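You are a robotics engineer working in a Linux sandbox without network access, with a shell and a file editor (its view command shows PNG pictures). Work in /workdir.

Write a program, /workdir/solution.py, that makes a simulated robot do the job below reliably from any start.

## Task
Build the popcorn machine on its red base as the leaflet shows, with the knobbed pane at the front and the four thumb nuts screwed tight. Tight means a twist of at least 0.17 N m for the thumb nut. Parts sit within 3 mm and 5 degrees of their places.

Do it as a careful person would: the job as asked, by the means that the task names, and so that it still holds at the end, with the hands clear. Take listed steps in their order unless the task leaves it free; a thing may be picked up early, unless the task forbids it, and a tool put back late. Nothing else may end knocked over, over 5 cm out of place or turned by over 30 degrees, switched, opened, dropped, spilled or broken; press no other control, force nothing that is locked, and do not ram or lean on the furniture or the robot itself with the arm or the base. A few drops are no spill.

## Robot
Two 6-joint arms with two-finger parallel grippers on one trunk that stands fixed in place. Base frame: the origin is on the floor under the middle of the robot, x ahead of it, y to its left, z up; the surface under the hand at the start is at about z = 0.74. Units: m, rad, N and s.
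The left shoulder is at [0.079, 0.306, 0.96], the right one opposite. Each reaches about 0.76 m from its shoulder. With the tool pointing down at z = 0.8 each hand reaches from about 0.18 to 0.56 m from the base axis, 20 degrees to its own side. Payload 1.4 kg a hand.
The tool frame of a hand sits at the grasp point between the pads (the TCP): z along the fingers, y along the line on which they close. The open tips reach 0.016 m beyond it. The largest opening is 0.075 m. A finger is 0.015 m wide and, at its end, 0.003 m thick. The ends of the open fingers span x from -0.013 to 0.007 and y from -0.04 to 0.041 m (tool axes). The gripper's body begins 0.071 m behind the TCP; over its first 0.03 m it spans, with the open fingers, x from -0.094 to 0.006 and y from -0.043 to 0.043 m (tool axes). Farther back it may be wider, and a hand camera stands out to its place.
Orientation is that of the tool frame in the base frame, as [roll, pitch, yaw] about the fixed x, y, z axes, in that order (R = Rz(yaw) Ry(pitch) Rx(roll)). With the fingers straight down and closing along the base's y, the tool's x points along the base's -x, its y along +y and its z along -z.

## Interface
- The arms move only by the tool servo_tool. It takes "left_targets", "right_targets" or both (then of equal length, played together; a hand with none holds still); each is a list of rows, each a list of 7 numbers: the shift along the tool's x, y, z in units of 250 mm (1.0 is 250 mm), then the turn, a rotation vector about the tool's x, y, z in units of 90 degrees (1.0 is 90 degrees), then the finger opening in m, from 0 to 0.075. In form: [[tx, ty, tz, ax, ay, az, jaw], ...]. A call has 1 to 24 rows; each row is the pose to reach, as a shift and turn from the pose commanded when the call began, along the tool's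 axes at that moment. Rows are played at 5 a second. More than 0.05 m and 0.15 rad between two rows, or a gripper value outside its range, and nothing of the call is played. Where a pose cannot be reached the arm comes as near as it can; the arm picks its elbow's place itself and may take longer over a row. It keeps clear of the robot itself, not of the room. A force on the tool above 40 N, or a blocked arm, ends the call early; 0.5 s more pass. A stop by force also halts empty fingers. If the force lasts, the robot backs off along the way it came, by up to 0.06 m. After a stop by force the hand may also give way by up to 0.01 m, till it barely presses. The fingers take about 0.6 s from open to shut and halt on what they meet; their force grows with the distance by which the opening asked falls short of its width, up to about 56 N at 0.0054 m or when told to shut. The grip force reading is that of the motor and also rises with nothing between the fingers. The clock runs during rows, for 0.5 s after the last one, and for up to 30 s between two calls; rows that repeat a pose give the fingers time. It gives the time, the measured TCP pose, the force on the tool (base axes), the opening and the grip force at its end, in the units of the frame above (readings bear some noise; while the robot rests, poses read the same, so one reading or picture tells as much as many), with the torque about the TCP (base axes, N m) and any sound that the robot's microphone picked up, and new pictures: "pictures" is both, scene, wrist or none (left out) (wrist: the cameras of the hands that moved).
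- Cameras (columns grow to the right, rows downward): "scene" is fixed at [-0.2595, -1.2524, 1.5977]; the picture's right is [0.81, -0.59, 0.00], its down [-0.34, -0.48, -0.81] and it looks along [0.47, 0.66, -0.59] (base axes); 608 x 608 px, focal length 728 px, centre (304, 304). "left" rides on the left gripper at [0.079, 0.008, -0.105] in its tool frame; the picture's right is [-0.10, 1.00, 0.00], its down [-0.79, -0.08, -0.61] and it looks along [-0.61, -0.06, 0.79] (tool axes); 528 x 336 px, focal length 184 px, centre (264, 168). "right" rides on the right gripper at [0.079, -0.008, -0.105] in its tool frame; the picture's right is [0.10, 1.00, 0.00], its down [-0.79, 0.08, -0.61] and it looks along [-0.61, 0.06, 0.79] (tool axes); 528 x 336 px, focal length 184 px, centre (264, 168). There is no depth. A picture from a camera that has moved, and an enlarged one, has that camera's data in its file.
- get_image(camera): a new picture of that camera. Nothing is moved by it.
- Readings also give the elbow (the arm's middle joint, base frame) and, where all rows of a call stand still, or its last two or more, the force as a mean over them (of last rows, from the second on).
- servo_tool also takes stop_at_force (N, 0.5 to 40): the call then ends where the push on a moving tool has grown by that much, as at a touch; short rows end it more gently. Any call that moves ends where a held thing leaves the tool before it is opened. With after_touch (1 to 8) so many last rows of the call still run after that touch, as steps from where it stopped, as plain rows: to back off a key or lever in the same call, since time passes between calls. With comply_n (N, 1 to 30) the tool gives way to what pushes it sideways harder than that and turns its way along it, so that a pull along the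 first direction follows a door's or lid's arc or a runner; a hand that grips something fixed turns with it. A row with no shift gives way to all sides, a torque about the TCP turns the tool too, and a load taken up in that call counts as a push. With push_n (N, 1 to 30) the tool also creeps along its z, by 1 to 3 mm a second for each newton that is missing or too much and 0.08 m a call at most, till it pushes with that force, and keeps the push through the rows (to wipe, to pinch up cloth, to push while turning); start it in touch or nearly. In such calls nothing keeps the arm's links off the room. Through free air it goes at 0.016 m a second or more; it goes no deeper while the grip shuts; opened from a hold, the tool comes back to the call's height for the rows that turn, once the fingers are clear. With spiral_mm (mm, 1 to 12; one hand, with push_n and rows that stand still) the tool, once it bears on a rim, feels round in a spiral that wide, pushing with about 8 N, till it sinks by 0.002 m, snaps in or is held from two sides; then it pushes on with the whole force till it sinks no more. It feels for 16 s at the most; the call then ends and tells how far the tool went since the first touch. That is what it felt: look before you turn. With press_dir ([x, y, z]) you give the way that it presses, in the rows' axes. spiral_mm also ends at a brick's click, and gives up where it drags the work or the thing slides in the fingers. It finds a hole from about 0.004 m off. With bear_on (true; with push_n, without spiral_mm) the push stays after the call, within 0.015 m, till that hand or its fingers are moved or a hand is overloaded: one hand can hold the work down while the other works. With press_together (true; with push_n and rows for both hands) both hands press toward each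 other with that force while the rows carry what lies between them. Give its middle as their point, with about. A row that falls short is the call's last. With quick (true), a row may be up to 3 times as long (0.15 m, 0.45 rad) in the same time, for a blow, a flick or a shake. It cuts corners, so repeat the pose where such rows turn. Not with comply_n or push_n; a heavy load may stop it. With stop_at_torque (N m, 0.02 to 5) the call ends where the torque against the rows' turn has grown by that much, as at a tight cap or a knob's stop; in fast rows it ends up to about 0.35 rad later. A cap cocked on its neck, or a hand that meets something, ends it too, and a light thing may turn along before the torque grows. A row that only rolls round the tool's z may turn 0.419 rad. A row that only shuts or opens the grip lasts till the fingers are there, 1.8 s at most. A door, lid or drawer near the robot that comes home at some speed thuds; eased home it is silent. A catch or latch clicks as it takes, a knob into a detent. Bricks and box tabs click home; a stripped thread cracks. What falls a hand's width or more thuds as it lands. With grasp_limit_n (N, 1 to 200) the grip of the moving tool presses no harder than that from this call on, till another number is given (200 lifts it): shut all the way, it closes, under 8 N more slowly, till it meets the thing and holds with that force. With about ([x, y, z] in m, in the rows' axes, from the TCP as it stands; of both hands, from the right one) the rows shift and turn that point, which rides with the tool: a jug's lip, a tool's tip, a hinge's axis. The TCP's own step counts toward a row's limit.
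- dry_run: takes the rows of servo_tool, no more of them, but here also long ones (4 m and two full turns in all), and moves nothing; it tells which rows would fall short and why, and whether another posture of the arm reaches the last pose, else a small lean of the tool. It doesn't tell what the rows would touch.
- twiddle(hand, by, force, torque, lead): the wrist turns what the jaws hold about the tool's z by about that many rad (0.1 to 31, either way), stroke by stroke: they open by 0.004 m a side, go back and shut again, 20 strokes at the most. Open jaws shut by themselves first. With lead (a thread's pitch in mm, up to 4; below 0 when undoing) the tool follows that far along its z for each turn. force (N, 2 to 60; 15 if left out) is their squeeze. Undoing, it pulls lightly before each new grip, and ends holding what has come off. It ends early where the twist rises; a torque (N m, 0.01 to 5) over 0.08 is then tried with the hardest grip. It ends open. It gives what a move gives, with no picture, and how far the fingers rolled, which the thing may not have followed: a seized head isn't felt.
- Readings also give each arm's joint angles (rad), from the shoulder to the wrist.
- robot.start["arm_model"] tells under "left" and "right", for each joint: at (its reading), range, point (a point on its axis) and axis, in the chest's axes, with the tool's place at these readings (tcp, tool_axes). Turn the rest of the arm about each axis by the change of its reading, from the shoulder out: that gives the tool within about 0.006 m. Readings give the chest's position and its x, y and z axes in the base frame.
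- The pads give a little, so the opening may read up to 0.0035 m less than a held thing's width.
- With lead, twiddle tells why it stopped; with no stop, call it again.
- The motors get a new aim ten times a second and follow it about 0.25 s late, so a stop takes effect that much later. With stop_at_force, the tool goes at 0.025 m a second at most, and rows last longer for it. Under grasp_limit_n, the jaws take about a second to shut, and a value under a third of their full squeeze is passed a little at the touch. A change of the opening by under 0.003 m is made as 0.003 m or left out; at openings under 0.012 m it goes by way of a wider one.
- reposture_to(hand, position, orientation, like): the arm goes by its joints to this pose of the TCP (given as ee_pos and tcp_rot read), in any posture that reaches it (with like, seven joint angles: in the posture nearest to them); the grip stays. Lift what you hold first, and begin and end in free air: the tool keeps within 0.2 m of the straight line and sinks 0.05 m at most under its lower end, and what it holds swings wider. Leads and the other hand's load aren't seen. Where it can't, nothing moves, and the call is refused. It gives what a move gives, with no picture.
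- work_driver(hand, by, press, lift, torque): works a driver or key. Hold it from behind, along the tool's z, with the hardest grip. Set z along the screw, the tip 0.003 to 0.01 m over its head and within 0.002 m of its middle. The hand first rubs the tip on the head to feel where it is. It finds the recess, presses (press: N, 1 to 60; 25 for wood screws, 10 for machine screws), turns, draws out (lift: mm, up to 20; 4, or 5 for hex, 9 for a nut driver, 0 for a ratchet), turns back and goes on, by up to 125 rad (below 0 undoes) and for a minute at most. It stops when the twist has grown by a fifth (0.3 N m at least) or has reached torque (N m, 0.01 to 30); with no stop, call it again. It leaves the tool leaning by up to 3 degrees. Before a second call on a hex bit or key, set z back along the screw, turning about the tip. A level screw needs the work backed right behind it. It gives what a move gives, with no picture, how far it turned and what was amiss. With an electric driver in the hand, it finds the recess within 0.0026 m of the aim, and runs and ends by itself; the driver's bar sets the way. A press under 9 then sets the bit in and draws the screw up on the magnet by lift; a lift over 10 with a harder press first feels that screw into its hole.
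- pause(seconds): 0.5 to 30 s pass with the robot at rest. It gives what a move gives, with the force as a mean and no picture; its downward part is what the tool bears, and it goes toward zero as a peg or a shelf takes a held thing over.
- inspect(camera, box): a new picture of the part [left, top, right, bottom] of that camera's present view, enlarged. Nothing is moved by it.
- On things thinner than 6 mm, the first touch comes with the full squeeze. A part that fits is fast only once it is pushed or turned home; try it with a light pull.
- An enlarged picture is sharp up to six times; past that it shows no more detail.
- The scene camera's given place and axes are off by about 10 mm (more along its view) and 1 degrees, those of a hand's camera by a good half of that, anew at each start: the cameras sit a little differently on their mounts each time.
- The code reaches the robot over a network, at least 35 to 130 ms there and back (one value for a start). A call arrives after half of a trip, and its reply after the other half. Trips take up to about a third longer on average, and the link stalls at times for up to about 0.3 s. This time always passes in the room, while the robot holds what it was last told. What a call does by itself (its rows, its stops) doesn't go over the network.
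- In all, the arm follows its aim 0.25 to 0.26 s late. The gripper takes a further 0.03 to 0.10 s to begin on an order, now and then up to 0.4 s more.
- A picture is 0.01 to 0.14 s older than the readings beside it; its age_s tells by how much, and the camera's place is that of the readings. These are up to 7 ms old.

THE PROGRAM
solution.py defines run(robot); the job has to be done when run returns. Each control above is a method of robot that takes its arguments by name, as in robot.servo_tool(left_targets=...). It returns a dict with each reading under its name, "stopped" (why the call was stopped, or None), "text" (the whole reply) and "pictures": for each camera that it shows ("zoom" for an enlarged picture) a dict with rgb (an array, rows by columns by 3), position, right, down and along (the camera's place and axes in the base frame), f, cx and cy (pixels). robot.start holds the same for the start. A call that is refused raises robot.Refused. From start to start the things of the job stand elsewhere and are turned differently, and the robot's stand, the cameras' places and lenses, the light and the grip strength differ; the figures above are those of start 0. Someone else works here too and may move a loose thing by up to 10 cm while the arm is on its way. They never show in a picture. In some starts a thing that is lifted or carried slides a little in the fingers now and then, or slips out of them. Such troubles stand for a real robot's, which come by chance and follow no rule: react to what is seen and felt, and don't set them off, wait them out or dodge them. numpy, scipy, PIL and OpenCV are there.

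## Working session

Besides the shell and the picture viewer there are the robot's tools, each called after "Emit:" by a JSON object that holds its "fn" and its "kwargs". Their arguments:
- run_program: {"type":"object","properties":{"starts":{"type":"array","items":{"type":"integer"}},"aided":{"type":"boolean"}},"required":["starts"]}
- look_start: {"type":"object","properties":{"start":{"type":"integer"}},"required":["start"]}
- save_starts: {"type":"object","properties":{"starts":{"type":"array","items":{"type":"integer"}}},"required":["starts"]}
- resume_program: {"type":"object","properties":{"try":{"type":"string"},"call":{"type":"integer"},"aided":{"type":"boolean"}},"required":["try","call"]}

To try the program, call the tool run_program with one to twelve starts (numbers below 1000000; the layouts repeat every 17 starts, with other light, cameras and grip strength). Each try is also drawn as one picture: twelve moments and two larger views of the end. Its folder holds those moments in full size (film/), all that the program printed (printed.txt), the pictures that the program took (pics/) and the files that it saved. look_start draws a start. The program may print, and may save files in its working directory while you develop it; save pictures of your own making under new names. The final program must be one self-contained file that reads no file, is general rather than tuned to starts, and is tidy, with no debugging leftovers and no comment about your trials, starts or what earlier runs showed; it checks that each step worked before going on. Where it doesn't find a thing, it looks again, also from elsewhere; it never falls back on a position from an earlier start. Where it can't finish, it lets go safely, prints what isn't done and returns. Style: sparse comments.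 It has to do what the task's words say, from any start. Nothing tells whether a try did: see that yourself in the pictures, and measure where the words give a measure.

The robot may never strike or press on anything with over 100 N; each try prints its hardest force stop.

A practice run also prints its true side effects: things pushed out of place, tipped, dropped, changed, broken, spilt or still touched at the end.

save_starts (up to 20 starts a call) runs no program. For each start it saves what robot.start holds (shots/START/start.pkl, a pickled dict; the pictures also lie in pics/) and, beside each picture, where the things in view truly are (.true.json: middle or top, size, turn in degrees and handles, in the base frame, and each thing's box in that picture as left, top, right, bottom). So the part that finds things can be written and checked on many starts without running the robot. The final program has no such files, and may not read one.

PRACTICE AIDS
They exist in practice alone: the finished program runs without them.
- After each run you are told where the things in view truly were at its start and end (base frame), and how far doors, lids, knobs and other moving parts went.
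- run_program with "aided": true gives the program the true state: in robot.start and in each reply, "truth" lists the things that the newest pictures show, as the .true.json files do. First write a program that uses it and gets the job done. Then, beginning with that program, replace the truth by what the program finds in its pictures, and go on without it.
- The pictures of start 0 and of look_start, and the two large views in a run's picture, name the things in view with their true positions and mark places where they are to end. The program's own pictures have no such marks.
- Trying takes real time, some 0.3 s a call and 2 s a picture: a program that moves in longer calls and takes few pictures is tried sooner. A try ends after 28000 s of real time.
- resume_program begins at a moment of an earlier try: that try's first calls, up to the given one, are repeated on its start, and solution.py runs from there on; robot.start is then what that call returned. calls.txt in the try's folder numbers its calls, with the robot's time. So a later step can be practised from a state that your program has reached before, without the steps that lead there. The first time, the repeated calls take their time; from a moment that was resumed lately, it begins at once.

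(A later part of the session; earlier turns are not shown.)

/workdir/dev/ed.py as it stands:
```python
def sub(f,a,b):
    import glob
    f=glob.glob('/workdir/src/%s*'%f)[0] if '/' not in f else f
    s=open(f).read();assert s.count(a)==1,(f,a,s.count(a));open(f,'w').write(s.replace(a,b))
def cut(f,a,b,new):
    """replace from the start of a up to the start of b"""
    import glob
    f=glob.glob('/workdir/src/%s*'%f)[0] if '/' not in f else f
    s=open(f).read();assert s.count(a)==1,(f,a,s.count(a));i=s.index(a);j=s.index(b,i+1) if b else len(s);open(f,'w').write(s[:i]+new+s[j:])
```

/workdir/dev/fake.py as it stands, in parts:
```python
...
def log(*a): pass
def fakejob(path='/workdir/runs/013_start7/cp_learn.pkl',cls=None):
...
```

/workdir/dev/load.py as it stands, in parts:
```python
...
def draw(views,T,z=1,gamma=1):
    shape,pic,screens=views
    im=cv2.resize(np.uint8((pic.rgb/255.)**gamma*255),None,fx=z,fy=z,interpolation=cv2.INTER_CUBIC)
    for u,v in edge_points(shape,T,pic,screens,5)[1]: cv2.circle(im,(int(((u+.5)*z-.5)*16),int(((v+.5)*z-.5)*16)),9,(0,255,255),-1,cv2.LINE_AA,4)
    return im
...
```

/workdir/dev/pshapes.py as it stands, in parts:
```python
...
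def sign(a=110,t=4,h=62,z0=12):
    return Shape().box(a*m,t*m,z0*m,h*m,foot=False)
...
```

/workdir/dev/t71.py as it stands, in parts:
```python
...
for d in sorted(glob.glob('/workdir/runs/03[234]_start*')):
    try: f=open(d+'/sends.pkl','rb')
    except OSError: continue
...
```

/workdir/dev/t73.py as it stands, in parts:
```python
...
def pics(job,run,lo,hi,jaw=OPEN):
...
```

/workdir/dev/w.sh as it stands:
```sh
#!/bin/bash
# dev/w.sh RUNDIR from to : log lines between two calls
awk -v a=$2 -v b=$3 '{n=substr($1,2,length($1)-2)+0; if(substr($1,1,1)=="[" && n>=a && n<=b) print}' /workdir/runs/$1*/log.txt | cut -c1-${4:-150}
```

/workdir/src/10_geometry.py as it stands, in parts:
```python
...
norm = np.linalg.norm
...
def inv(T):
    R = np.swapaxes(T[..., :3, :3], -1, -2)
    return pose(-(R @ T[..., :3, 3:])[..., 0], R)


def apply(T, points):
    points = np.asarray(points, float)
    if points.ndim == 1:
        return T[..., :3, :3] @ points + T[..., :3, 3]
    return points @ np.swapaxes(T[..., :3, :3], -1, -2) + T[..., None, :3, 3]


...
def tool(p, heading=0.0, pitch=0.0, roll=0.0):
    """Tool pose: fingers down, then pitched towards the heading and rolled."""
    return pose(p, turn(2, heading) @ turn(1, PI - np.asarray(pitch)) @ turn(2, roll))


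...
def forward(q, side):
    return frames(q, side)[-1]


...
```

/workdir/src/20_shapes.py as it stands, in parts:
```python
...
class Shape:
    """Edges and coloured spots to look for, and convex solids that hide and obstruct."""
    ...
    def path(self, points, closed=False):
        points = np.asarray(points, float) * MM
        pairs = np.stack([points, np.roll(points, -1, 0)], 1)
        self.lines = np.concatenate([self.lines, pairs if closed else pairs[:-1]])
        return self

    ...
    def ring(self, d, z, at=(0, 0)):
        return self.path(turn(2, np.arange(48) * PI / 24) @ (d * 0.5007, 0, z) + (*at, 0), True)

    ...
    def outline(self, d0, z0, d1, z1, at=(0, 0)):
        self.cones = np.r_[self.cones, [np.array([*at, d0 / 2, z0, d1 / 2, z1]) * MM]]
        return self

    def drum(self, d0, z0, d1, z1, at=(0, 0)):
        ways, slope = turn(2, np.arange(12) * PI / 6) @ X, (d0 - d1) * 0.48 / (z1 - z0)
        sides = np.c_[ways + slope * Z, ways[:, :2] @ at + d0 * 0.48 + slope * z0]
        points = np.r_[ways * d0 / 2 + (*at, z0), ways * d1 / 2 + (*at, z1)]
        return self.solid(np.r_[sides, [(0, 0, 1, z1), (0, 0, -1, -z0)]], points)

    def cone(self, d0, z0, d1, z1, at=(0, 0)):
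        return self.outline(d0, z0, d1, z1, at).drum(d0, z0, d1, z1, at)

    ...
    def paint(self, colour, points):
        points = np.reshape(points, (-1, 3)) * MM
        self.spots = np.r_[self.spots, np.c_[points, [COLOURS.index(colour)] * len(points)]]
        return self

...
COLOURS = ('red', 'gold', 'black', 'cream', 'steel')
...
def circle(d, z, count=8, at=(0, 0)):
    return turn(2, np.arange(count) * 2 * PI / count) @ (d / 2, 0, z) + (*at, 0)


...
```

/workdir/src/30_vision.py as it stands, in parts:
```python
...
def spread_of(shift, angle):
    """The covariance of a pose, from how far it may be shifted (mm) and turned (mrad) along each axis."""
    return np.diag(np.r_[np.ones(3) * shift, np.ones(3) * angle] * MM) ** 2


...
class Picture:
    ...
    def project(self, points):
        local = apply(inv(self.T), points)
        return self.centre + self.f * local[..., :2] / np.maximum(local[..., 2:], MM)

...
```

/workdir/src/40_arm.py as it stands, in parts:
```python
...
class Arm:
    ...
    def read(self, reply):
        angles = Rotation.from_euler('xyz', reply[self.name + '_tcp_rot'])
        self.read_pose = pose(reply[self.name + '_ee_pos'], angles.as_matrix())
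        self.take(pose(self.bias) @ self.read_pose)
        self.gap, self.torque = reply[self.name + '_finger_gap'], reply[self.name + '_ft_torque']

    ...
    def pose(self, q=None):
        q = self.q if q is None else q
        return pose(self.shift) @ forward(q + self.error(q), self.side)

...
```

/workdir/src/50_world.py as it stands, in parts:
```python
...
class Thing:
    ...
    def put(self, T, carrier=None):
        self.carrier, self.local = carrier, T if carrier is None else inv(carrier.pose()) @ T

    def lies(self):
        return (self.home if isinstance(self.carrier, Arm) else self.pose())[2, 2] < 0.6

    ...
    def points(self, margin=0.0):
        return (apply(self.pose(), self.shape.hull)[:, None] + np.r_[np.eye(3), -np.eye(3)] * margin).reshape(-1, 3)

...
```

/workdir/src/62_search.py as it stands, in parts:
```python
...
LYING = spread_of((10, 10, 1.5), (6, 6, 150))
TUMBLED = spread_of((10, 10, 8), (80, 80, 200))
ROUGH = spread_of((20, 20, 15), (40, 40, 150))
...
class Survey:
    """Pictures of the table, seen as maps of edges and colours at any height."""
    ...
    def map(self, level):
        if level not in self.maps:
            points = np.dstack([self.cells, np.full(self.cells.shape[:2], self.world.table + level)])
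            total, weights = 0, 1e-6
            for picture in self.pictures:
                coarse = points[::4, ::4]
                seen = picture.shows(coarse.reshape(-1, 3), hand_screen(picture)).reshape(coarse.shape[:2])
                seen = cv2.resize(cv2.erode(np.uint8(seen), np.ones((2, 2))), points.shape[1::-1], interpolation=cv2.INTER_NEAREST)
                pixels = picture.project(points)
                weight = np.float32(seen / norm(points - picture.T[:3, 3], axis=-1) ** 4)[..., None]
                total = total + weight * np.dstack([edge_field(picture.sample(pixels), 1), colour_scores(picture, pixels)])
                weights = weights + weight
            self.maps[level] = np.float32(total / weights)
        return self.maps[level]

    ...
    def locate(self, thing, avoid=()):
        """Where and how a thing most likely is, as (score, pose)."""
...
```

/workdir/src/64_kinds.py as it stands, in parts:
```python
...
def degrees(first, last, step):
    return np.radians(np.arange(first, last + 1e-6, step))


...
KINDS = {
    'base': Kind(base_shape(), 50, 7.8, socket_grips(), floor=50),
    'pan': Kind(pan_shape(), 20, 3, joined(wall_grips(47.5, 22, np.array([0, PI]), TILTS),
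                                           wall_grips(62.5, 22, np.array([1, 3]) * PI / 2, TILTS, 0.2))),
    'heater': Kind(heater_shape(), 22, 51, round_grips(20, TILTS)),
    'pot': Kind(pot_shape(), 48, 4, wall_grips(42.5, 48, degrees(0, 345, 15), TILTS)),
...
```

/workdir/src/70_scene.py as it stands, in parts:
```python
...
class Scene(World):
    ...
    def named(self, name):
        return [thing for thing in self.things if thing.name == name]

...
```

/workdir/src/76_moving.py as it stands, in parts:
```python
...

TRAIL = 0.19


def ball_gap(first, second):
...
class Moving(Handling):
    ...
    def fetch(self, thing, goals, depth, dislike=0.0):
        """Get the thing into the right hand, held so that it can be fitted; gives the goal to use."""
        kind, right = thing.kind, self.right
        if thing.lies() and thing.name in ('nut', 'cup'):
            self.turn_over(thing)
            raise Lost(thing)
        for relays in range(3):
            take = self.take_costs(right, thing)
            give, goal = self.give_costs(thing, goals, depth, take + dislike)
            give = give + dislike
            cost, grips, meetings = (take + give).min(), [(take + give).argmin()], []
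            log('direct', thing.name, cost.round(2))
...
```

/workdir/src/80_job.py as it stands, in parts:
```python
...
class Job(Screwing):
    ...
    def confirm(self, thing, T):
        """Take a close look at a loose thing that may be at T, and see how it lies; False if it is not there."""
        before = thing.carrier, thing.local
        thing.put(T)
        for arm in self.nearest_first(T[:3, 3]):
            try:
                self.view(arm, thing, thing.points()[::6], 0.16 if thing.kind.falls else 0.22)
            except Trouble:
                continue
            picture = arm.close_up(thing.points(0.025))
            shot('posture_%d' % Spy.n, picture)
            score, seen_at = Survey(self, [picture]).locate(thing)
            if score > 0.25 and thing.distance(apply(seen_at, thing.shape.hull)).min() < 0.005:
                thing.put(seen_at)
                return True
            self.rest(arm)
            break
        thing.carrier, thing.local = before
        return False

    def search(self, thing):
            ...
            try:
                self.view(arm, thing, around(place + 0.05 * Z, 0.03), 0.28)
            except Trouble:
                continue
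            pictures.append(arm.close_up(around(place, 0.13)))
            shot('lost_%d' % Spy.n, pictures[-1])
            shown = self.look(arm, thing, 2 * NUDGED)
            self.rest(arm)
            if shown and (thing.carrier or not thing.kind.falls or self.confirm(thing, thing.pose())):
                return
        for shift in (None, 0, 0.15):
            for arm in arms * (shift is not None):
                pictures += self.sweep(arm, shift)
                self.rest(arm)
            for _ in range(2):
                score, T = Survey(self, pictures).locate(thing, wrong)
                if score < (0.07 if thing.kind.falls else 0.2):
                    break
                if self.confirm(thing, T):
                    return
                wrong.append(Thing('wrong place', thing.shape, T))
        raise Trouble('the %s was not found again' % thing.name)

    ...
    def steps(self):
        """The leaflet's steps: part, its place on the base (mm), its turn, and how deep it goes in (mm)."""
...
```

```bash
cd /workdir && ls runs/034_start25/pics | grep json | sort -n | tail -3; ls runs/034_start25/pics | wc -l; dev/w.sh 034_start25 1389 1400;  dev/w.sh 034_start37 1383 1394; python - <<'E'
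import sys;sys.path.insert(0,'dev')
from ed import *
sub('62',"total, weights = 0, 1e-6","total, weights = np.zeros((*points.shape[:2], 2 + len(COLOURS))), 1e-6")
E
```

```text
2071_zoom.json
2072_zoom.json
2075_scene.json
1706
[1389] CHECKPOINT trouble_1389 time 2416
[1389] TROUBLE the nut is not where it was persist>install>fetch>pick>pick>grasp:1503
[1390] view right 0.26 0.12 0.0 0.0
[1393]    fit 1393_503 nut/r 0.00 0.50 [  9.2  10.3   4.   -5.5   1.9 -54.4]
[1394] view left 0.54 0.93 0.0 0.0
[1398]    fit 1398_504 nut/l 0.00 0.94 [  9.9 -10.8   0.8  -2.9   4.7  -7. ]
[1400] locate nut [(np.float64(0.15), array([11.3,  6.6,  0. ])), (np.float64(0.0), array([141. , -67.5,  12.3])), (np.float64(0.23), array([11.8,  6.
[1383] CHECKPOINT trouble_1383 time 2259
[1383] TROUBLE the nut is not where it was persist>install>fetch>pick>pick>grasp:1503
[1384] view right 0.26 0.09 0.0 0.0
[1387]    fit 1387_716 nut/r 0.00 0.63 [13.4 -8.3  0.3 15.   6.1 -0.7]
[1388] view left 0.55 0.93 0.0 0.0
[1392]    fit 1392_717 nut/l 0.00 0.19 [ 13.9 -11.4   0.4 -11.8   2.1 -92.3]
[1394] locate nut [(np.float64(0.09), array([14.2, -8.4, -0. ])), (np.float64(0.0), array([249.6, -36.2,  11.6])), (np.float64(0.0), array([268.8, -42
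```

```bash
cd /workdir/dev && cat > t76.py <<'E'
from t73 import *
import fake
fake.log=lambda *a:print('    ',*[(float(s),v) for s,v in a[2]])
def number(run,f):
    im=cv2.imread('/workdir/runs/%s/%s'%(run,f))[::-1,::-1];n=int(f.split('_')[1][:-4])
    for k in sorted(range(n-150,n+150),key=lambda k:abs(k-n)):
        g=glob.glob('/workdir/runs/%s/pics/%03d_zoom.png'%(run,k))
        if g and np.array_equal(cv2.imread(g[0]),im): return k
def t(run,cp,f,more,name,near=None):
    lo=number(run,f)
    job=fakejob('/workdir/runs/%s/cp_%s.pkl'%(run,cp));P=pics(job,run,lo,lo+more,.045)
    th=[x for x in job.named(name) if not x.fitted]
    th=min(th,key=lambda x:norm(x.pose()[:2,3]-near)) if near is not None else th[0]
    t0=time.time();print(run,[(p.n,round(p.f)) for p in P][:6],th.pose()[:3,3]*1000);s,T=Survey(job,P).locate(th);print('  ->',round(s,2),T[:3,3]*1000,T[:3,2].round(2)*100,'%.0fs'%(time.time()-t0))
if __name__=='__main__':
  t('034_start25','trouble_1389','lost_1392.png',0,'nut',(.244,-.627))
  t('034_start25','trouble_1389','lost_1392.png',6,'nut',(.244,-.627))
  t('034_start25','trouble_1389','lost_1392.png',40,'nut',(.244,-.627))
  t('034_start37','trouble_1383','lost_1386.png',6,'nut',(.2,-.583))
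  t('034_start37','trouble_1383','lost_1386.png',40,'nut',(.2,-.583))
  t('034_start29','trouble_0559','lost_566.png',6,'post',(.55,0))
  t('034_start35','trouble_1110','posture_1095.png',0,'nut',(.38,-.7))
  t('034_start38','trouble_1693','posture_1673.png',0,'cup')
  t('034_start38','trouble_1693','posture_1701.png',0,'cup')
E
python t76.py
```

```text
034_start25 [(1452, 264)] [ 245.4 -627.7  738.7]
     (0.18, array([11. ,  6.2,  0. ])) (0.18, array([13.3,  9. , 12.7])) (0.18, array([11.2,  5.9, 17.4]))
  -> 0.18 [ 256.6 -621.8  756.1] [  -2.   -1. -100.] 3s
034_start25 [(1452, 264), (1453, 919), (1457, 374), (1458, 919)] [ 245.4 -627.7  738.7]
     (0.14, array([11. ,  6.2,  0. ])) (0.25, array([13.4, 14.7, 23.9])) (0.18, array([12.7,  0.7, 26.1]))
  -> 0.25 [ 258.8 -613.   762.6] [-80. -59.   4.] 4s
034_start25 [(1452, 264), (1453, 919), (1457, 374), (1458, 919), (1463, 368), (1464, 368)] [ 245.4 -627.7  738.7]
     (0.17, array([11. ,  6.1,  0. ])) (0.23, array([13.4, 14.7, 23.9])) (0.18, array([11.3,  5.8, 16.7]))
  -> 0.23 [ 258.8 -613.   762.7] [-80. -59.   4.] 7s
034_start37 [(1444, 255), (1445, 919), (1449, 392), (1450, 919)] [ 202.8 -584.4  738.9]
     (0.11, array([14. , -9.1, -0.1])) (0.24, array([ 1.1, -5.2, 22.3])) (0.13, array([13.8, -9. , 15.9]))
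  -> 0.24 [ 203.9 -589.6  761.2] [100.   1.  -1.] 3s
034_start37 [(1444, 255), (1445, 919), (1449, 392), (1450, 919), (1455, 368), (1456, 368)] [ 202.8 -584.4  738.9]
     (0.12, array([14. , -9.1, -0.1])) (0.25, array([ 1.1, -5.2, 22.3])) (0.14, array([13.8, -9. , 15.9]))
  -> 0.25 [ 203.9 -589.6  761.2] [100.   1.  -1.] 7s
034_start29 [(613, 292), (614, 376), (618, 297), (619, 365)] [ 443.6 -183.9  845.1]
     (0.02, array([ -88.3,   24.4, -106.8])) (0.56, array([-85.2, 163.6, -95. ]))
  -> 0.56 [ 468.2 -132.3  744.3] [-70.  71.   4.] 3s
034_start35 [(1150, 574)] [ 380.3 -699.2  755.6]
     (0.08, array([  5.5,   2.1, -17.1])) (0.34, array([0.7, 0.5, 0.1])) (0.12, array([ 9.4,  1.1, -1.9]))
  -> 0.34 [ 381.  -698.7  755.7] [51. 86.  1.] 3s
034_start38 [(1736, 478)] [ 440.3 -701.   745.3]
     (0.07, array([-101.1,   30.3,   -6.2])) (0.44, array([-114.5,   10.7,   11.4])) (0.27, array([-85.6,   6.2,  22.5]))
  -> 0.44 [ 325.8 -690.3  756.7] [68. 61. 40.] 5s
034_start38 [(1764, 521)] [ 440.3 -701.   745.3]
     (0.71, array([ 0.2,  3.8, -7.7])) (0.12, array([-14.1,  12.9,   4.1])) (0.23, array([-11.3,  19.5,  24.2]))
  -> 0.71 [ 440.6 -697.2  737.5] [  0.   0. 100.] 5s
```

```bash
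cd /workdir/dev && cat > t77.py <<'E'
from t76 import *
ims=[]
def v(run,cp,lo,name,near):
    job=fakejob('/workdir/runs/%s/cp_%s.pkl'%(run,cp));P=pics(job,run,lo,lo,.045)
    th=min([x for x in job.named(name) if not x.fitted],key=lambda x:norm(x.pose()[:2,3]-near))
    s,T=Survey(job,P).locate(th);print(round(s,2),T[:3,3]*1000,T[:3,2]*100)
    p=P[0];z=max(1,int(1500*norm(p.T[:3,3]-T[:3,3])/.2/p.f));c=(p.project(T[:3,3])*z).astype(int)
    for im in(cv2.resize(p.rgb,None,fx=z,fy=z,interpolation=cv2.INTER_CUBIC),draw((th.shape,p,[]),T,z)):
        im=np.pad(im,((150,150),(150,150),(0,0)));ims.append(im[c[1]:c[1]+300,c[0]:c[0]+300][::-1,::-1])
v('034_start25','trouble_1389',1453,'nut',(.244,-.627))
v('034_start37','trouble_1383',1445,'nut',(.2,-.583))
v('034_start35','trouble_1110',1150,'nut',(.38,-.7))
cv2.imwrite('../tmp/x.png',np.vstack([np.hstack(ims[::2]),np.hstack(ims[1::2])])[...,::-1])
E
python t77.py
```

```text
     (0.13, array([11.6,  5.6, -0.6])) (0.34, array([13.4, 14.7, 23.9])) (0.14, array([12.1,  4.9, 13.8]))
0.34 [ 258.8 -613.   762.6] [-80.3 -59.5   3.7]
     (0.13, array([13.4, -8.9, -0.1])) (0.37, array([ 1. , -5.2, 22.3])) (0.17, array([ 14.7, -11. ,  12.2]))
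0.37 [ 203.8 -589.6  761.3] [100.    1.1  -0.6]
     (0.08, array([  5.5,   2.1, -17.1])) (0.34, array([0.7, 0.5, 0.1])) (0.12, array([ 9.4,  1.1, -1.9]))
0.34 [ 381.  -698.7  755.7] [51.1 86.   0.6]
```

View /workdir/tmp/x.png

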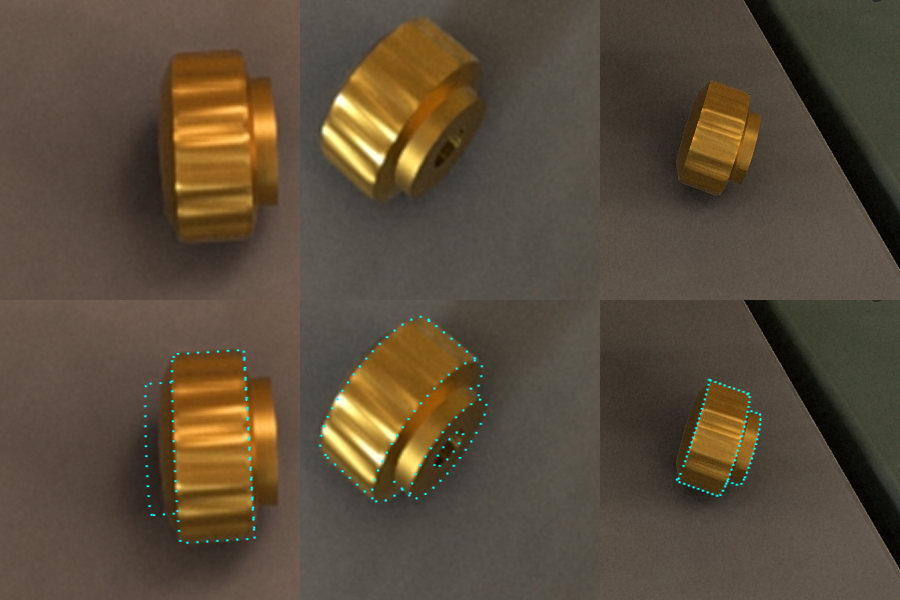

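```bash
cd /workdir/dev && cat > t78.py <<'E'
from t76 import *
import fake,re;fake.log=lambda *a:None
def nut2(side,d=24.6,z0=4,z1=14.3,collar=17.1,hole=6.4,h=17.8,dome=False):
    shape = Shape().outline(side,z0,side,z1).drum(d, z0, d, z1).ring(d, z0).ring(d, z1).cone(collar, 0, collar, z0).ring(collar, 0).ring(hole, 0)
    shape.paint('gold', circle(12, 0, 6))
    if dome: shape.outline(d,z1,dome,h-.5)
    return shape.drum(d, z1, 10, h - 0.5).paint('gold', circle(14, h - 1, 6)).paint('gold', circle(d, 9))
cases=[('034_start25','trouble_1389',1453,(.244,-.627)),('034_start25','trouble_1389',1452,(.244,-.627)),('034_start37','trouble_1383',1445,(.2,-.583)),('034_start37','trouble_1383',1444,(.2,-.583)),('034_start35','trouble_1110',1150,(.38,-.7))]
for side,zs in((24.6,8),(24.6,2),(25.6,2)):
    fake.TUMBLED=spread_of((10,10,zs),(80,80,200));KINDS['nut'].shape=nut2(side);print(side,zs)
    for run,cp,lo,near in cases:
        job=fakejob('/workdir/runs/%s/cp_%s.pkl'%(run,cp));P=pics(job,run,lo,lo,.045)
        th=min([x for x in job.named('nut') if not x.fitted],key=lambda x:norm(x.pose()[:2,3]-near))
        s,T=Survey(job,P).locate(th);print('  ',run,lo,round(s,2),T[:3,3]*1000,T[:3,2]*100,round(job.table*1000,1))
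E
python t78.py
```

```text
24.6 8
   034_start25 1453 0.34 [ 258.8 -613.   762.6] [-80.3 -59.5   3.7] 738.7
   034_start25 1452 0.18 [ 256.6 -621.8  756.1] [  -1.9   -0.8 -100. ] 738.7
   034_start37 1445 0.37 [ 203.8 -589.6  761.3] [100.    1.1  -0.6] 738.9
   034_start37 1444 0.24 [ 224.9 -593.2  750.5] [-99.9   3.2   1.8] 738.9
   034_start35 1150 0.34 [ 381.  -698.7  755.7] [51.1 86.   0.6] 738.1
24.6 2
   034_start25 1453 0.32 [ 246.2 -626.3  753.8] [79.6 60.6  0.4] 738.7
   034_start25 1452 0.18 [ 256.6 -621.6  755.8] [  -0.6   -0.7 -100. ] 738.7
   034_start37 1445 0.32 [ 205.8 -591.9  754.2] [100.    0.3  -1.9] 738.9
   034_start37 1444 0.25 [ 206.6 -592.4  751.3] [100.    0.6  -1. ] 738.9
   034_start35 1150 0.37 [ 381.3 -699.   755.1] [51.4 85.8  0.3] 738.1
25.6 2
   034_start25 1453 0.33 [ 246.5 -626.9  753.7] [79.5 60.7 -1.1] 738.7
   034_start25 1452 0.17 [ 256.6 -621.6  755.9] [  -2.     0.7 -100. ] 738.7
   034_start37 1445 0.4 [ 205.9 -591.8  753.7] [100.    1.2  -2.4] 738.9
   034_start37 1444 0.24 [ 206.7 -592.4  751.2] [100.    0.9  -0.8] 738.9
   034_start35 1150 0.39 [ 382.7 -700.5  753.1] [52.6 85.  -1.9] 738.1
```

```bash
cd /workdir && python - <<'E'
import sys;sys.path.insert(0,'dev')
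from ed import *
sub('62',"TUMBLED = spread_of((10, 10, 8), (80, 80, 200))","TUMBLED = spread_of((10, 10, 2), (80, 80, 200))")
sub('80',"thing.points()[::6], 0.16 if thing.kind.falls else 0.22)","thing.points()[::6], 0.16)")
sub('80',"""            if shown and (thing.carrier or not thing.kind.falls or self.confirm(thing, thing.pose())):
                return
""","""            if shown and thing.name in TUMBLERS and thing.carrier is None:
                self.confirm(thing, thing.pose())
            if shown:
                return
""")
sub('80',"""                if score < (0.07 if thing.kind.falls else 0.2):
                    break
""","""                if score > 0.25 and T[2, 2] > 0.9 and thing.name not in TUMBLERS:
                    return thing.put(T)
                if score < 0.07 or not thing.kind.falls:
                    break
""")
sub('76',"thing.lies() and thing.name in ('nut', 'cup'):","thing.lies() and thing.name in TUMBLERS:")
sub('76',"TRAIL = 0.19\n","TRAIL = 0.19\nTUMBLERS = ('nut', 'cup')\n")
E
dev/w.sh 034_start38 1085 1165 200 | grep -v "fit \|leans\|sight" | cut -c1-190 | head -70
```

```text
[1085]    wring 35 22 0.15 [1.4 0.  0.3] 23.8
[1086]    wring 70 49 0.2 [1.7 0.4 0.3] 23.8
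[1087]    wring 105 85 0.19 [ 1.7 -0.2 -0.1] 23.8
[1088]    wring 140 130 0.1 [2.1 1.2 0.2] 23.4
[1089]    wring 175 162 0.14 [2.4 2.  0.1] 23.0
[1090]    wring 210 191 0.13 [2.4 1.8 0. ] 23.0
[1091]    wring 245 224 0.19 [ 2.5  1.8 -0. ] 23.0
[1092]    wring 280 255 0.2 [2.4 0.4 0.3] 23.0
[1093]    wring 315 285 0.27 [2.6 1.7 0. ] 23.0
[1094]    wring 350 320 0.23 [2.6 1.7 0. ] 23.0
[1095]    wring 385 356 0.34 [2.4 0.8 0.6] 23.0
[1096]    wring 416 389 0.28 [ 2.5  2.  -0.3] 23.0
[1097]    wring 447 416 0.32 [ 2.7  1.4 -0.1] 23.0
[1098]    wring 474 437 0.31 [ 3.   1.7 -0. ] 23.0
[1099]    wring 502 465 0.34 [ 3.   1.8 -0. ] 23.0
[1100]    wring 527 495 0.31 [3.1 1.9 0.1] 23.0
[1101]    wring 553 518 0.29 [ 3.3  2.1 -0.2] 23.0
[1102]    wring 580 551 0.33 [ 3.4  2.3 -0.1] 23.0
[1103]   ! servo_tool {'stopped': 'stopped in row 2 (right hand): the held thing left the tool; the commanded pose is now the measured one'}
[1103]    wring 607 578 0.0 [12.1  3.8  6.4] 0.0
[1108]   ! servo_tool {'stopped': 'stopped in row 6 (right hand): the held thing left the tool; the commanded pose is now the measured one'}
[1108]   stroke 23 21 -0.04 0.0 [   5.3    0.9    3.   -75.9  -55.8 2026. ]
[1113]    wring 0 -1 0.02 [ 1.1  0.9 -1.6] 23.4
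[1114]    wring 35 17 0.24 [ 1.5 -0.1 -0.4] 23.4
[1115]    wring 70 44 0.27 [ 1.7  0.7 -0.4] 23.4
[1116]    wring 105 75 0.41 [ 1.6 -0.1 -0.2] 23.4
[1117]    wring 133 103 0.42 [ 1.6  1.1 -0.2] 23.4
[1118]    wring 152 122 0.34 [ 1.9  1.6 -0.3] 23.8
[1119]    wring 167 139 0.32 [ 2.1  0.5 -0.3] 23.8
[1120]    wring 187 156 0.3 [ 2.2  1.6 -0.2] 23.8
[1121]    wring 213 185 0.33 [ 2.   0.9 -0.1] 23.8
[1122]    wring 239 207 0.31 [ 2.3  1.8 -0.4] 23.8
[1123]    wring 266 247 0.21 [ 2.4  0.9 -0.5] 23.4
[1124]    wring 297 285 0.14 [ 3.   2.5 -0.2] 23.0
[1125]    wring 332 314 0.16 [ 3.5  2.7 -0.1] 23.0
[1126]    wring 367 349 0.2 [ 3.9  3.  -0.4] 23.0
[1127]    wring 402 379 0.23 [ 4.4  2.7 -0.1] 23.0
[1128]    wring 437 412 0.24 [ 4.6  3.2 -0.1] 23.0
[1129]    wring 472 442 0.22 [ 4.5  2.4 -0.1] 23.0
[1130]    wring 507 471 0.33 [ 4.7  3.  -0. ] 23.0
[1131]    wring 541 501 0.32 [ 5.   3.1 -0.2] 23.0
[1132]   ! servo_tool {'stopped': 'stopped in row 2 (right hand): the held thing left the tool; the commanded pose is now the measured one'}
[1132]    wring 571 542 0.01 [9.7 6.9 5.3] 0.0
[1137]   ! servo_tool {'stopped': 'stopped in row 5 (right hand): the held thing left the tool; the commanded pose is now the measured one'}
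[1137]   stroke 25 21 -0.03 0.0 [   6.9   -1.1    4.4  -96.2  -62.7 2062. ]
[1142]    wring 0 -2 0.02 [ 1.6 -0.5 -1.1] 23.0
[1143]    wring 35 14 0.33 [ 1.6 -0.4  0.2] 23.0
[1144]    wring 70 44 0.37 [ 1.6  1.  -0.3] 23.0
[1145]    wring 105 70 0.33 [ 1.5  1.3 -0.2] 23.4
[1146]    wring 127 94 0.36 [ 1.7  0.7 -0.3] 23.4
[1147]    wring 148 117 0.33 [ 1.4  1.8 -0.2] 23.4
[1148]    wring 171 139 0.34 [ 1.7  0.8 -0.2] 23.4
[1149]    wring 194 167 0.33 [ 2.1  1.6 -0. ] 23.4
[1150]    wring 217 187 0.46 [ 2.3  1.5 -0.2] 23.4
[1151]    wring 235 209 0.32 [2.3 1.2 0. ] 23.4
[1152]    wring 254 222 0.29 [ 2.8  2.1 -0.1] 23.4
[1153]    wring 274 252 0.22 [ 2.5  1.7 -0.4] 23.4
[1154]   ! servo_tool {'stopped': 'stopped in row 2 (right hand): the held thing left the tool; the commanded pose is now the measured one'}
[1154]    wring 306 278 0.01 [5.1 9.7 5.6] 0.0
[1158] turns 7.062500000000001 False
[1159] CHECKPOINT trouble_1159 time 1830
[1159] TROUBLE the nut did not come tight persist>install>tighten:2167
[1165]   ! servo_tool {'stopped': 'stopped in row 4 (right hand): the held thing left the tool; the commanded pose is now the measured one'}
[1165]   stroke 0 21 -0.05 0.0 [   2.3   -0.2    6.5  -74.2  -58.3 2173.1]
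```

```bash
cd /workdir && dev/w.sh 034_start38 965 1084 200 | grep -v "fit \|sight\|wring" | cut -c1-130 | sed "s/servo_tool {'stopped': 'stopped in//" | head -50; echo ...; dev/w.sh 034_start38 1159 1260 200 | grep -v "fit \|sight" | cut -c1-130 | sed "s/servo_tool {'stopped': 'stopped in//" | head -50; for s in 23 25 26 27 30 31 32 35 37 38; do echo -n "$s:"; grep -c "held thing left" runs/034_start$s/log.txt; done | tr '\n' ' '
```

```text
[966]   stroke 9 21 0.04 23.8 [ 0.5 -0.9  1.1 -3.1 -0.3 -2.7]
[970]   stroke 10 21 0.09 23.8 [ 0.6 -0.9  1.1 -0.6 -1.9  2.5]
[974]   stroke 11 21 0.08 23.8 [-0.1 -0.8 -1.3  0.2 -1.3  0.4]
[978]   stroke 12 21 0.11 23.8 [ 0.2 -1.3  0.4 -3.6 -0.3  3.4]
[982]   !  row 16 (right hand): the held thing left the tool; the commanded pose is now the meas
[982]   stroke 13 21 -0.04 0.0 [ -1.1  -9.2   2.7 -33.  -12.1 535. ]
[997]   !  row 2 (right hand): the held thing left the tool; the commanded pose is now the measu
[1004]   !  row 3 (right hand): the torque grew by the amount asked; the commanded pose is now t
[1004]   stroke 15 21 -0.09 24.2 [   1.3   -6.6    0.9  -71.2  -36.3 2445. ]
[1024]   !  row 2 (right hand): the held thing left the tool; the commanded pose is now the meas
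[1029]   !  row 6 (right hand): the held thing left the tool; the commanded pose is now the meas
[1029]   stroke 17 21 0.08 11.3 [   3.4   -1.9    1.4  -71.   -48.2 1961.5]
[1046]   !  row 2 (right hand): the held thing left the tool; the commanded pose is now the meas
[1051]   !  row 7 (right hand): the held thing left the tool; the commanded pose is now the meas
[1051]   stroke 19 21 -0.02 0.0 [   3.6   -1.7    1.5  -71.2  -50.1 1820.6]
[1074]   !  row 2 (right hand): the held thing left the tool; the commanded pose is now the meas
[1079]   !  row 3 (right hand): the torque grew by the amount asked; the commanded pose is now t
[1079]   stroke 21 21 -0.04 23.8 [   0.9   -5.4    0.3  -70.7  -44.1 2381.4]
...
[1159] CHECKPOINT trouble_1159 time 1830
[1159] TROUBLE the nut did not come tight persist>install>tighten:2167
[1165]   !  row 4 (right hand): the held thing left the tool; the commanded pose is now the meas
[1165]   stroke 0 21 -0.05 0.0 [   2.3   -0.2    6.5  -74.2  -58.3 2173.1]
[1172]    wring 0 -2 0.02 [1.6 0.1 0.6] 23.0
[1173]    wring 35 22 0.25 [1.6 0.3 0.5] 23.0
[1174]    wring 70 50 0.36 [1.3 0.2 0.5] 23.0
[1175]    wring 105 78 0.33 [1.8 1.  0.5] 23.0
[1176]    wring 132 102 0.37 [1.8 1.9 0.6] 23.0
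[1177]    wring 153 125 0.37 [1.8 0.4 0.6] 23.0
[1178]    wring 173 145 0.38 [1.8 1.1 0.7] 23.0
[1179]    wring 191 161 0.35 [1.8 0.5 0.5] 23.0
[1180]    wring 210 183 0.3 [1.8 1.6 0.5] 23.4
[1181]    wring 233 206 0.36 [1.8 0.5 0.4] 23.4
[1182]    wring 256 227 0.3 [2.2 1.7 0.6] 23.4
[1183]    wring 282 263 0.2 [2.7 1.3 0.7] 23.0
[1184]   !  row 2 (right hand): the held thing left the tool; the commanded pose is now the meas
[1184]    wring 312 287 0.03 [4.2 8.8 6.6] 0.0
[1189]   !  row 3 (right hand): the torque grew by the amount asked; the commanded pose is now t
[1189]   stroke 2 21 -0.05 23.8 [   3.8   -4.1    1.6  -85.6  -53.9 2493.8]
[1194]    wring 0 2 -0.06 [ 0.6 -1.8  0.5] 23.4
[1195]    wring 35 25 0.17 [ 1.  -1.9  1. ] 23.0
[1196]    wring 70 55 0.25 [ 0.8 -1.5  1. ] 23.0
[1197]    wring 105 88 0.39 [ 0.8 -0.8  0.5] 23.0
[1198]    wring 138 113 0.43 [ 0.9 -0.7  0.9] 23.4
[1199]    wring 158 126 0.4 [ 1.  -0.8  1.1] 23.4
[1200]    wring 172 143 0.39 [ 0.8 -2.2  0.8] 23.4
[1201]    wring 185 153 0.42 [ 1.2 -0.8  1. ] 23.4
[1202]    wring 199 169 0.4 [ 0.9 -0.4  0.8] 23.4
[1203]    wring 213 178 0.41 [ 1.2 -0.4  1. ] 23.4
[1204]    wring 225 197 0.42 [ 0.7 -0.3  0.9] 23.4
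[1205]    wring 238 209 0.39 [ 1.  -0.3  0.9] 23.4
[1206]    wring 252 229 0.45 [0.6 0.8 0.4] 23.8
[1207]    wring 263 235 0.34 [ 0.6 -0.9 -0.3] 23.8
[1208]    wring 278 249 0.45 [1.4 0.1 1. ] 23.8
[1209]    wring 291 268 0.37 [ 1.1 -1.1  0.6] 23.8
[1210]    wring 307 279 0.32 [1.4 0.2 0.8] 23.8
[1211]    wring 324 292 0.35 [1.5 0.5 0.8] 23.8
[1212]    wring 346 318 0.36 [1.5 0.2 0.8] 23.8
[1213]    wring 368 339 0.37 [1.7 0.4 0.8] 23.8
[1214]    wring 388 358 0.34 [1.8 0.6 0.7] 23.8
[1215]    wring 409 389 0.3 [2.  0.8 1.1] 23.4
[1216]    wring 432 418 0.16 [2.5 0.9 1.1] 23.4
[1217]    wring 465 457 0.18 [2.9 1.2 1.3] 23.0
[1218]    wring 500 487 0.21 [3.1 1.3 1.3] 23.0
[1219]    wring 535 519 0.29 [3.4 1.3 0.8] 23.0
[1220]    wring 570 547 0.29 [3.8 1.4 1.1] 23.0
[1221]    wring 604 579 0.25 [4.  1.7 1.1] 23.0
[1222]    wring 636 611 0.25 [4.2 1.  1.4] 23.0
[1223]    wring 670 635 0.28 [4.5 1.9 1.2] 23.0
23:1 25:0 26:2 27:0 30:0 31:0 32:0 35:2 37:0 38:16 
```

```bash
cd /workdir && grep -n "^def tool" -A8 src/10_geometry.py; cat > dev/t79.py <<'E'
import sys;sys.path.insert(0,'/workdir/dev')
from fake import *
import re
np.set_printoptions(precision=1,suppress=True)
for t in(-.35,0,.35,.7): print(t,apply(inv(tool(.0205*Z,0,t)),.009*Z)*1000)
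for d in sorted(glob.glob('/workdir/runs/034_start*')):
    S=[];f=open(d+'/sends.pkl','rb')
    while 1:
        try: S.append(pickle.load(f))
        except EOFError: break
    L=open(d+'/log.txt').read().split('\n');steps=[(int(l[1:l.index(']')]),l.split()[2]) for l in L if ' STEP ' in l]+[(9999,'')]
    out=[]
    for (a,k),(b,_) in zip(steps,steps[1:]):
        if k in('14','15','16','17'):
            P=[s for s in S if a<s[0]<=b and s[2][1]=='pinch']
            if not P: continue
            T=forward(P[0][6],-1);tilt=np.arccos(-T[2,2])*-np.sign(T[2,0])
            mine=[l for l in L if l.startswith('[') and a<int(l[1:l.index(']')])<=b]
            out.append('%3d:%d/%d'%(np.degrees(tilt),sum('held thing left' in l for l in mine),sum(' wring ' in l for l in mine)))
    print(d[-2:],*out)
E
python dev/t79.py
```

```text
112:def tool(p, heading=0.0, pitch=0.0, roll=0.0):
113-    """Tool pose: fingers down, then pitched towards the heading and rolled."""
114-    return pose(p, turn(2, heading) @ turn(1, PI - np.asarray(pitch)) @ turn(2, roll))
115-
116-
117-# ---------------------------------------------------------------- kinematics
118-
119-AXES = (2, 1, 1, 1, 0, 2)
120-LINKS = np.array([(0, 0, 0), (20, 0, 0), (0, 0, 264), (-60, 0, 245), (0, 0, 74), (0, 0, 0)]) * MM
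-0.35 [-3.9  0.  10.8]
0 [ 0.   0.  11.5]
0.35 [ 3.9  0.  10.8]
0.7 [7.4 0.  8.8]
23  30:1/34  10:0/13  10:0/18   1:0/17
25  30:0/23   9:0/16   9:0/15
26  37:2/50  18:0/30   9:0/27   5:0/24
27  32:0/19  12:0/20   2:0/20   2:0/27
28  20:0/13  -4:0/28  -4:0/21  -4:0/21
29
30  27:0/26   7:0/24  -2:0/21  -2:0/25
31  32:0/23  12:0/16  11:0/21   2:0/14
32  21:0/18  -4:0/18  -4:0/14  -3:0/19
35  31:1/21  11:0/20  11:0/18   2:0/19
37  31:0/19
38  40:15/165  10:0/14  -3:0/12  -3:0/23
```

```bash
cd /workdir && grep -n "^def heater_shape\|^def stirrer_shape\|^def lid_shape" -A7 src/20_shapes.py; python - <<'E'
import sys;sys.path.insert(0,'/workdir/dev')
from fake import *
import collections
out=collections.defaultdict(list)
for d in sorted(glob.glob('/workdir/runs/03[34]_start*')):
    S=[];f=open(d+'/sends.pkl','rb')
    while 1:
        try: S.append(pickle.load(f))
        except EOFError: break
    prev=None
    for s in S:
        if s[8] and not prev and s[8] in('heater','stirrer','lid','nut','cup'):
            T=forward(s[4],s[1]);out[s[8]].append(int(round(np.degrees(np.arccos(-T[2,2])*-np.sign(T[2,0]))/10)))
        prev=s[8]
for k,v in out.items(): print(k,sorted(collections.Counter(v).items()))
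E
```

```text
133:def heater_shape(d=50, h=22, hole=23, coil=52):
134-    shape = Shape().drum(d, 0, d, h).outline(coil, 4, coil, 18).ring(d, h).ring(hole, h).ring(d, 0)
135-    return shape.paint('black', circle(37, h))
136-
137-
138-def pot_shape(d=88, h=48, inner=82, hole=9, floor=3):
139-    shape = Shape().ring(d, h).ring(inner, h).ring(hole, floor).drum(d, 0, d, floor).outline(d, 5, d, h)
140-    return shape.tube(d, 3, 0, h).paint('steel', circle(50, floor)).paint('steel', circle(d, 30))
--
143:def stirrer_shape(d=18, h=34, bore=9, r=36, t=3, z0=1, z1=8):
144-    shape = Shape(2 * PI / 3).cone(d, 0, d, h).ring(d, h).ring(bore, h).paint('gold', circle(13.5, h, 6))
145-    blade = Shape().box(r - 9, t, z0, z1, ((r + 9) / 2, 0)).paint('gold', grid((15, 23, 31), [0], [z1]).T)
146-    for k in range(3):
147-        shape.add(blade, upright((0, 0, 0), k * 2 * PI / 3))
148-    return shape.paint('gold', circle(d, 18, 6))
149-
150-
151:def lid_shape(d=92, z=7, knob=21.5, h=31, z0=14, kt=18):
152-    shape = Shape().ring(d, z).drum(d, z - 2, d, z).drum(d, z, knob, z0).cone(knob, z0, knob, h - 2).ring(knob, z0).ring(kt, h)
153-    return shape.paint('black', circle(9, h, 6)).paint('black', circle(knob, 22, 6)).paint('steel', circle(70, z + 3))
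154-
155-
156-def roof_shape(a=202, b=172, t=8, hole=8, cup=42, cy=36, ha=118, hb=16, hy=-10, h=28, sa=111, sb=5):
157-    shape = Shape(2 * PI).block(a, b, 0, t).ring(cup, t, (0, cy))
158-    for z, i in itertools.product((0, t), (-1, 1)):
heater [(0, 2), (1, 29), (2, 8), (3, 9)]
stirrer [(-1, 1), (1, 7), (2, 23), (3, 8), (5, 2)]
lid [(0, 1), (1, 22), (2, 4), (3, 1), (4, 2), (5, 10)]
nut [(-3, 1), (-1, 1), (0, 4), (1, 73), (2, 76), (3, 83), (4, 3), (5, 2)]
cup [(-3, 1), (1, 19), (2, 15), (3, 6), (4, 3), (5, 7), (6, 1), (7, 2)]
```

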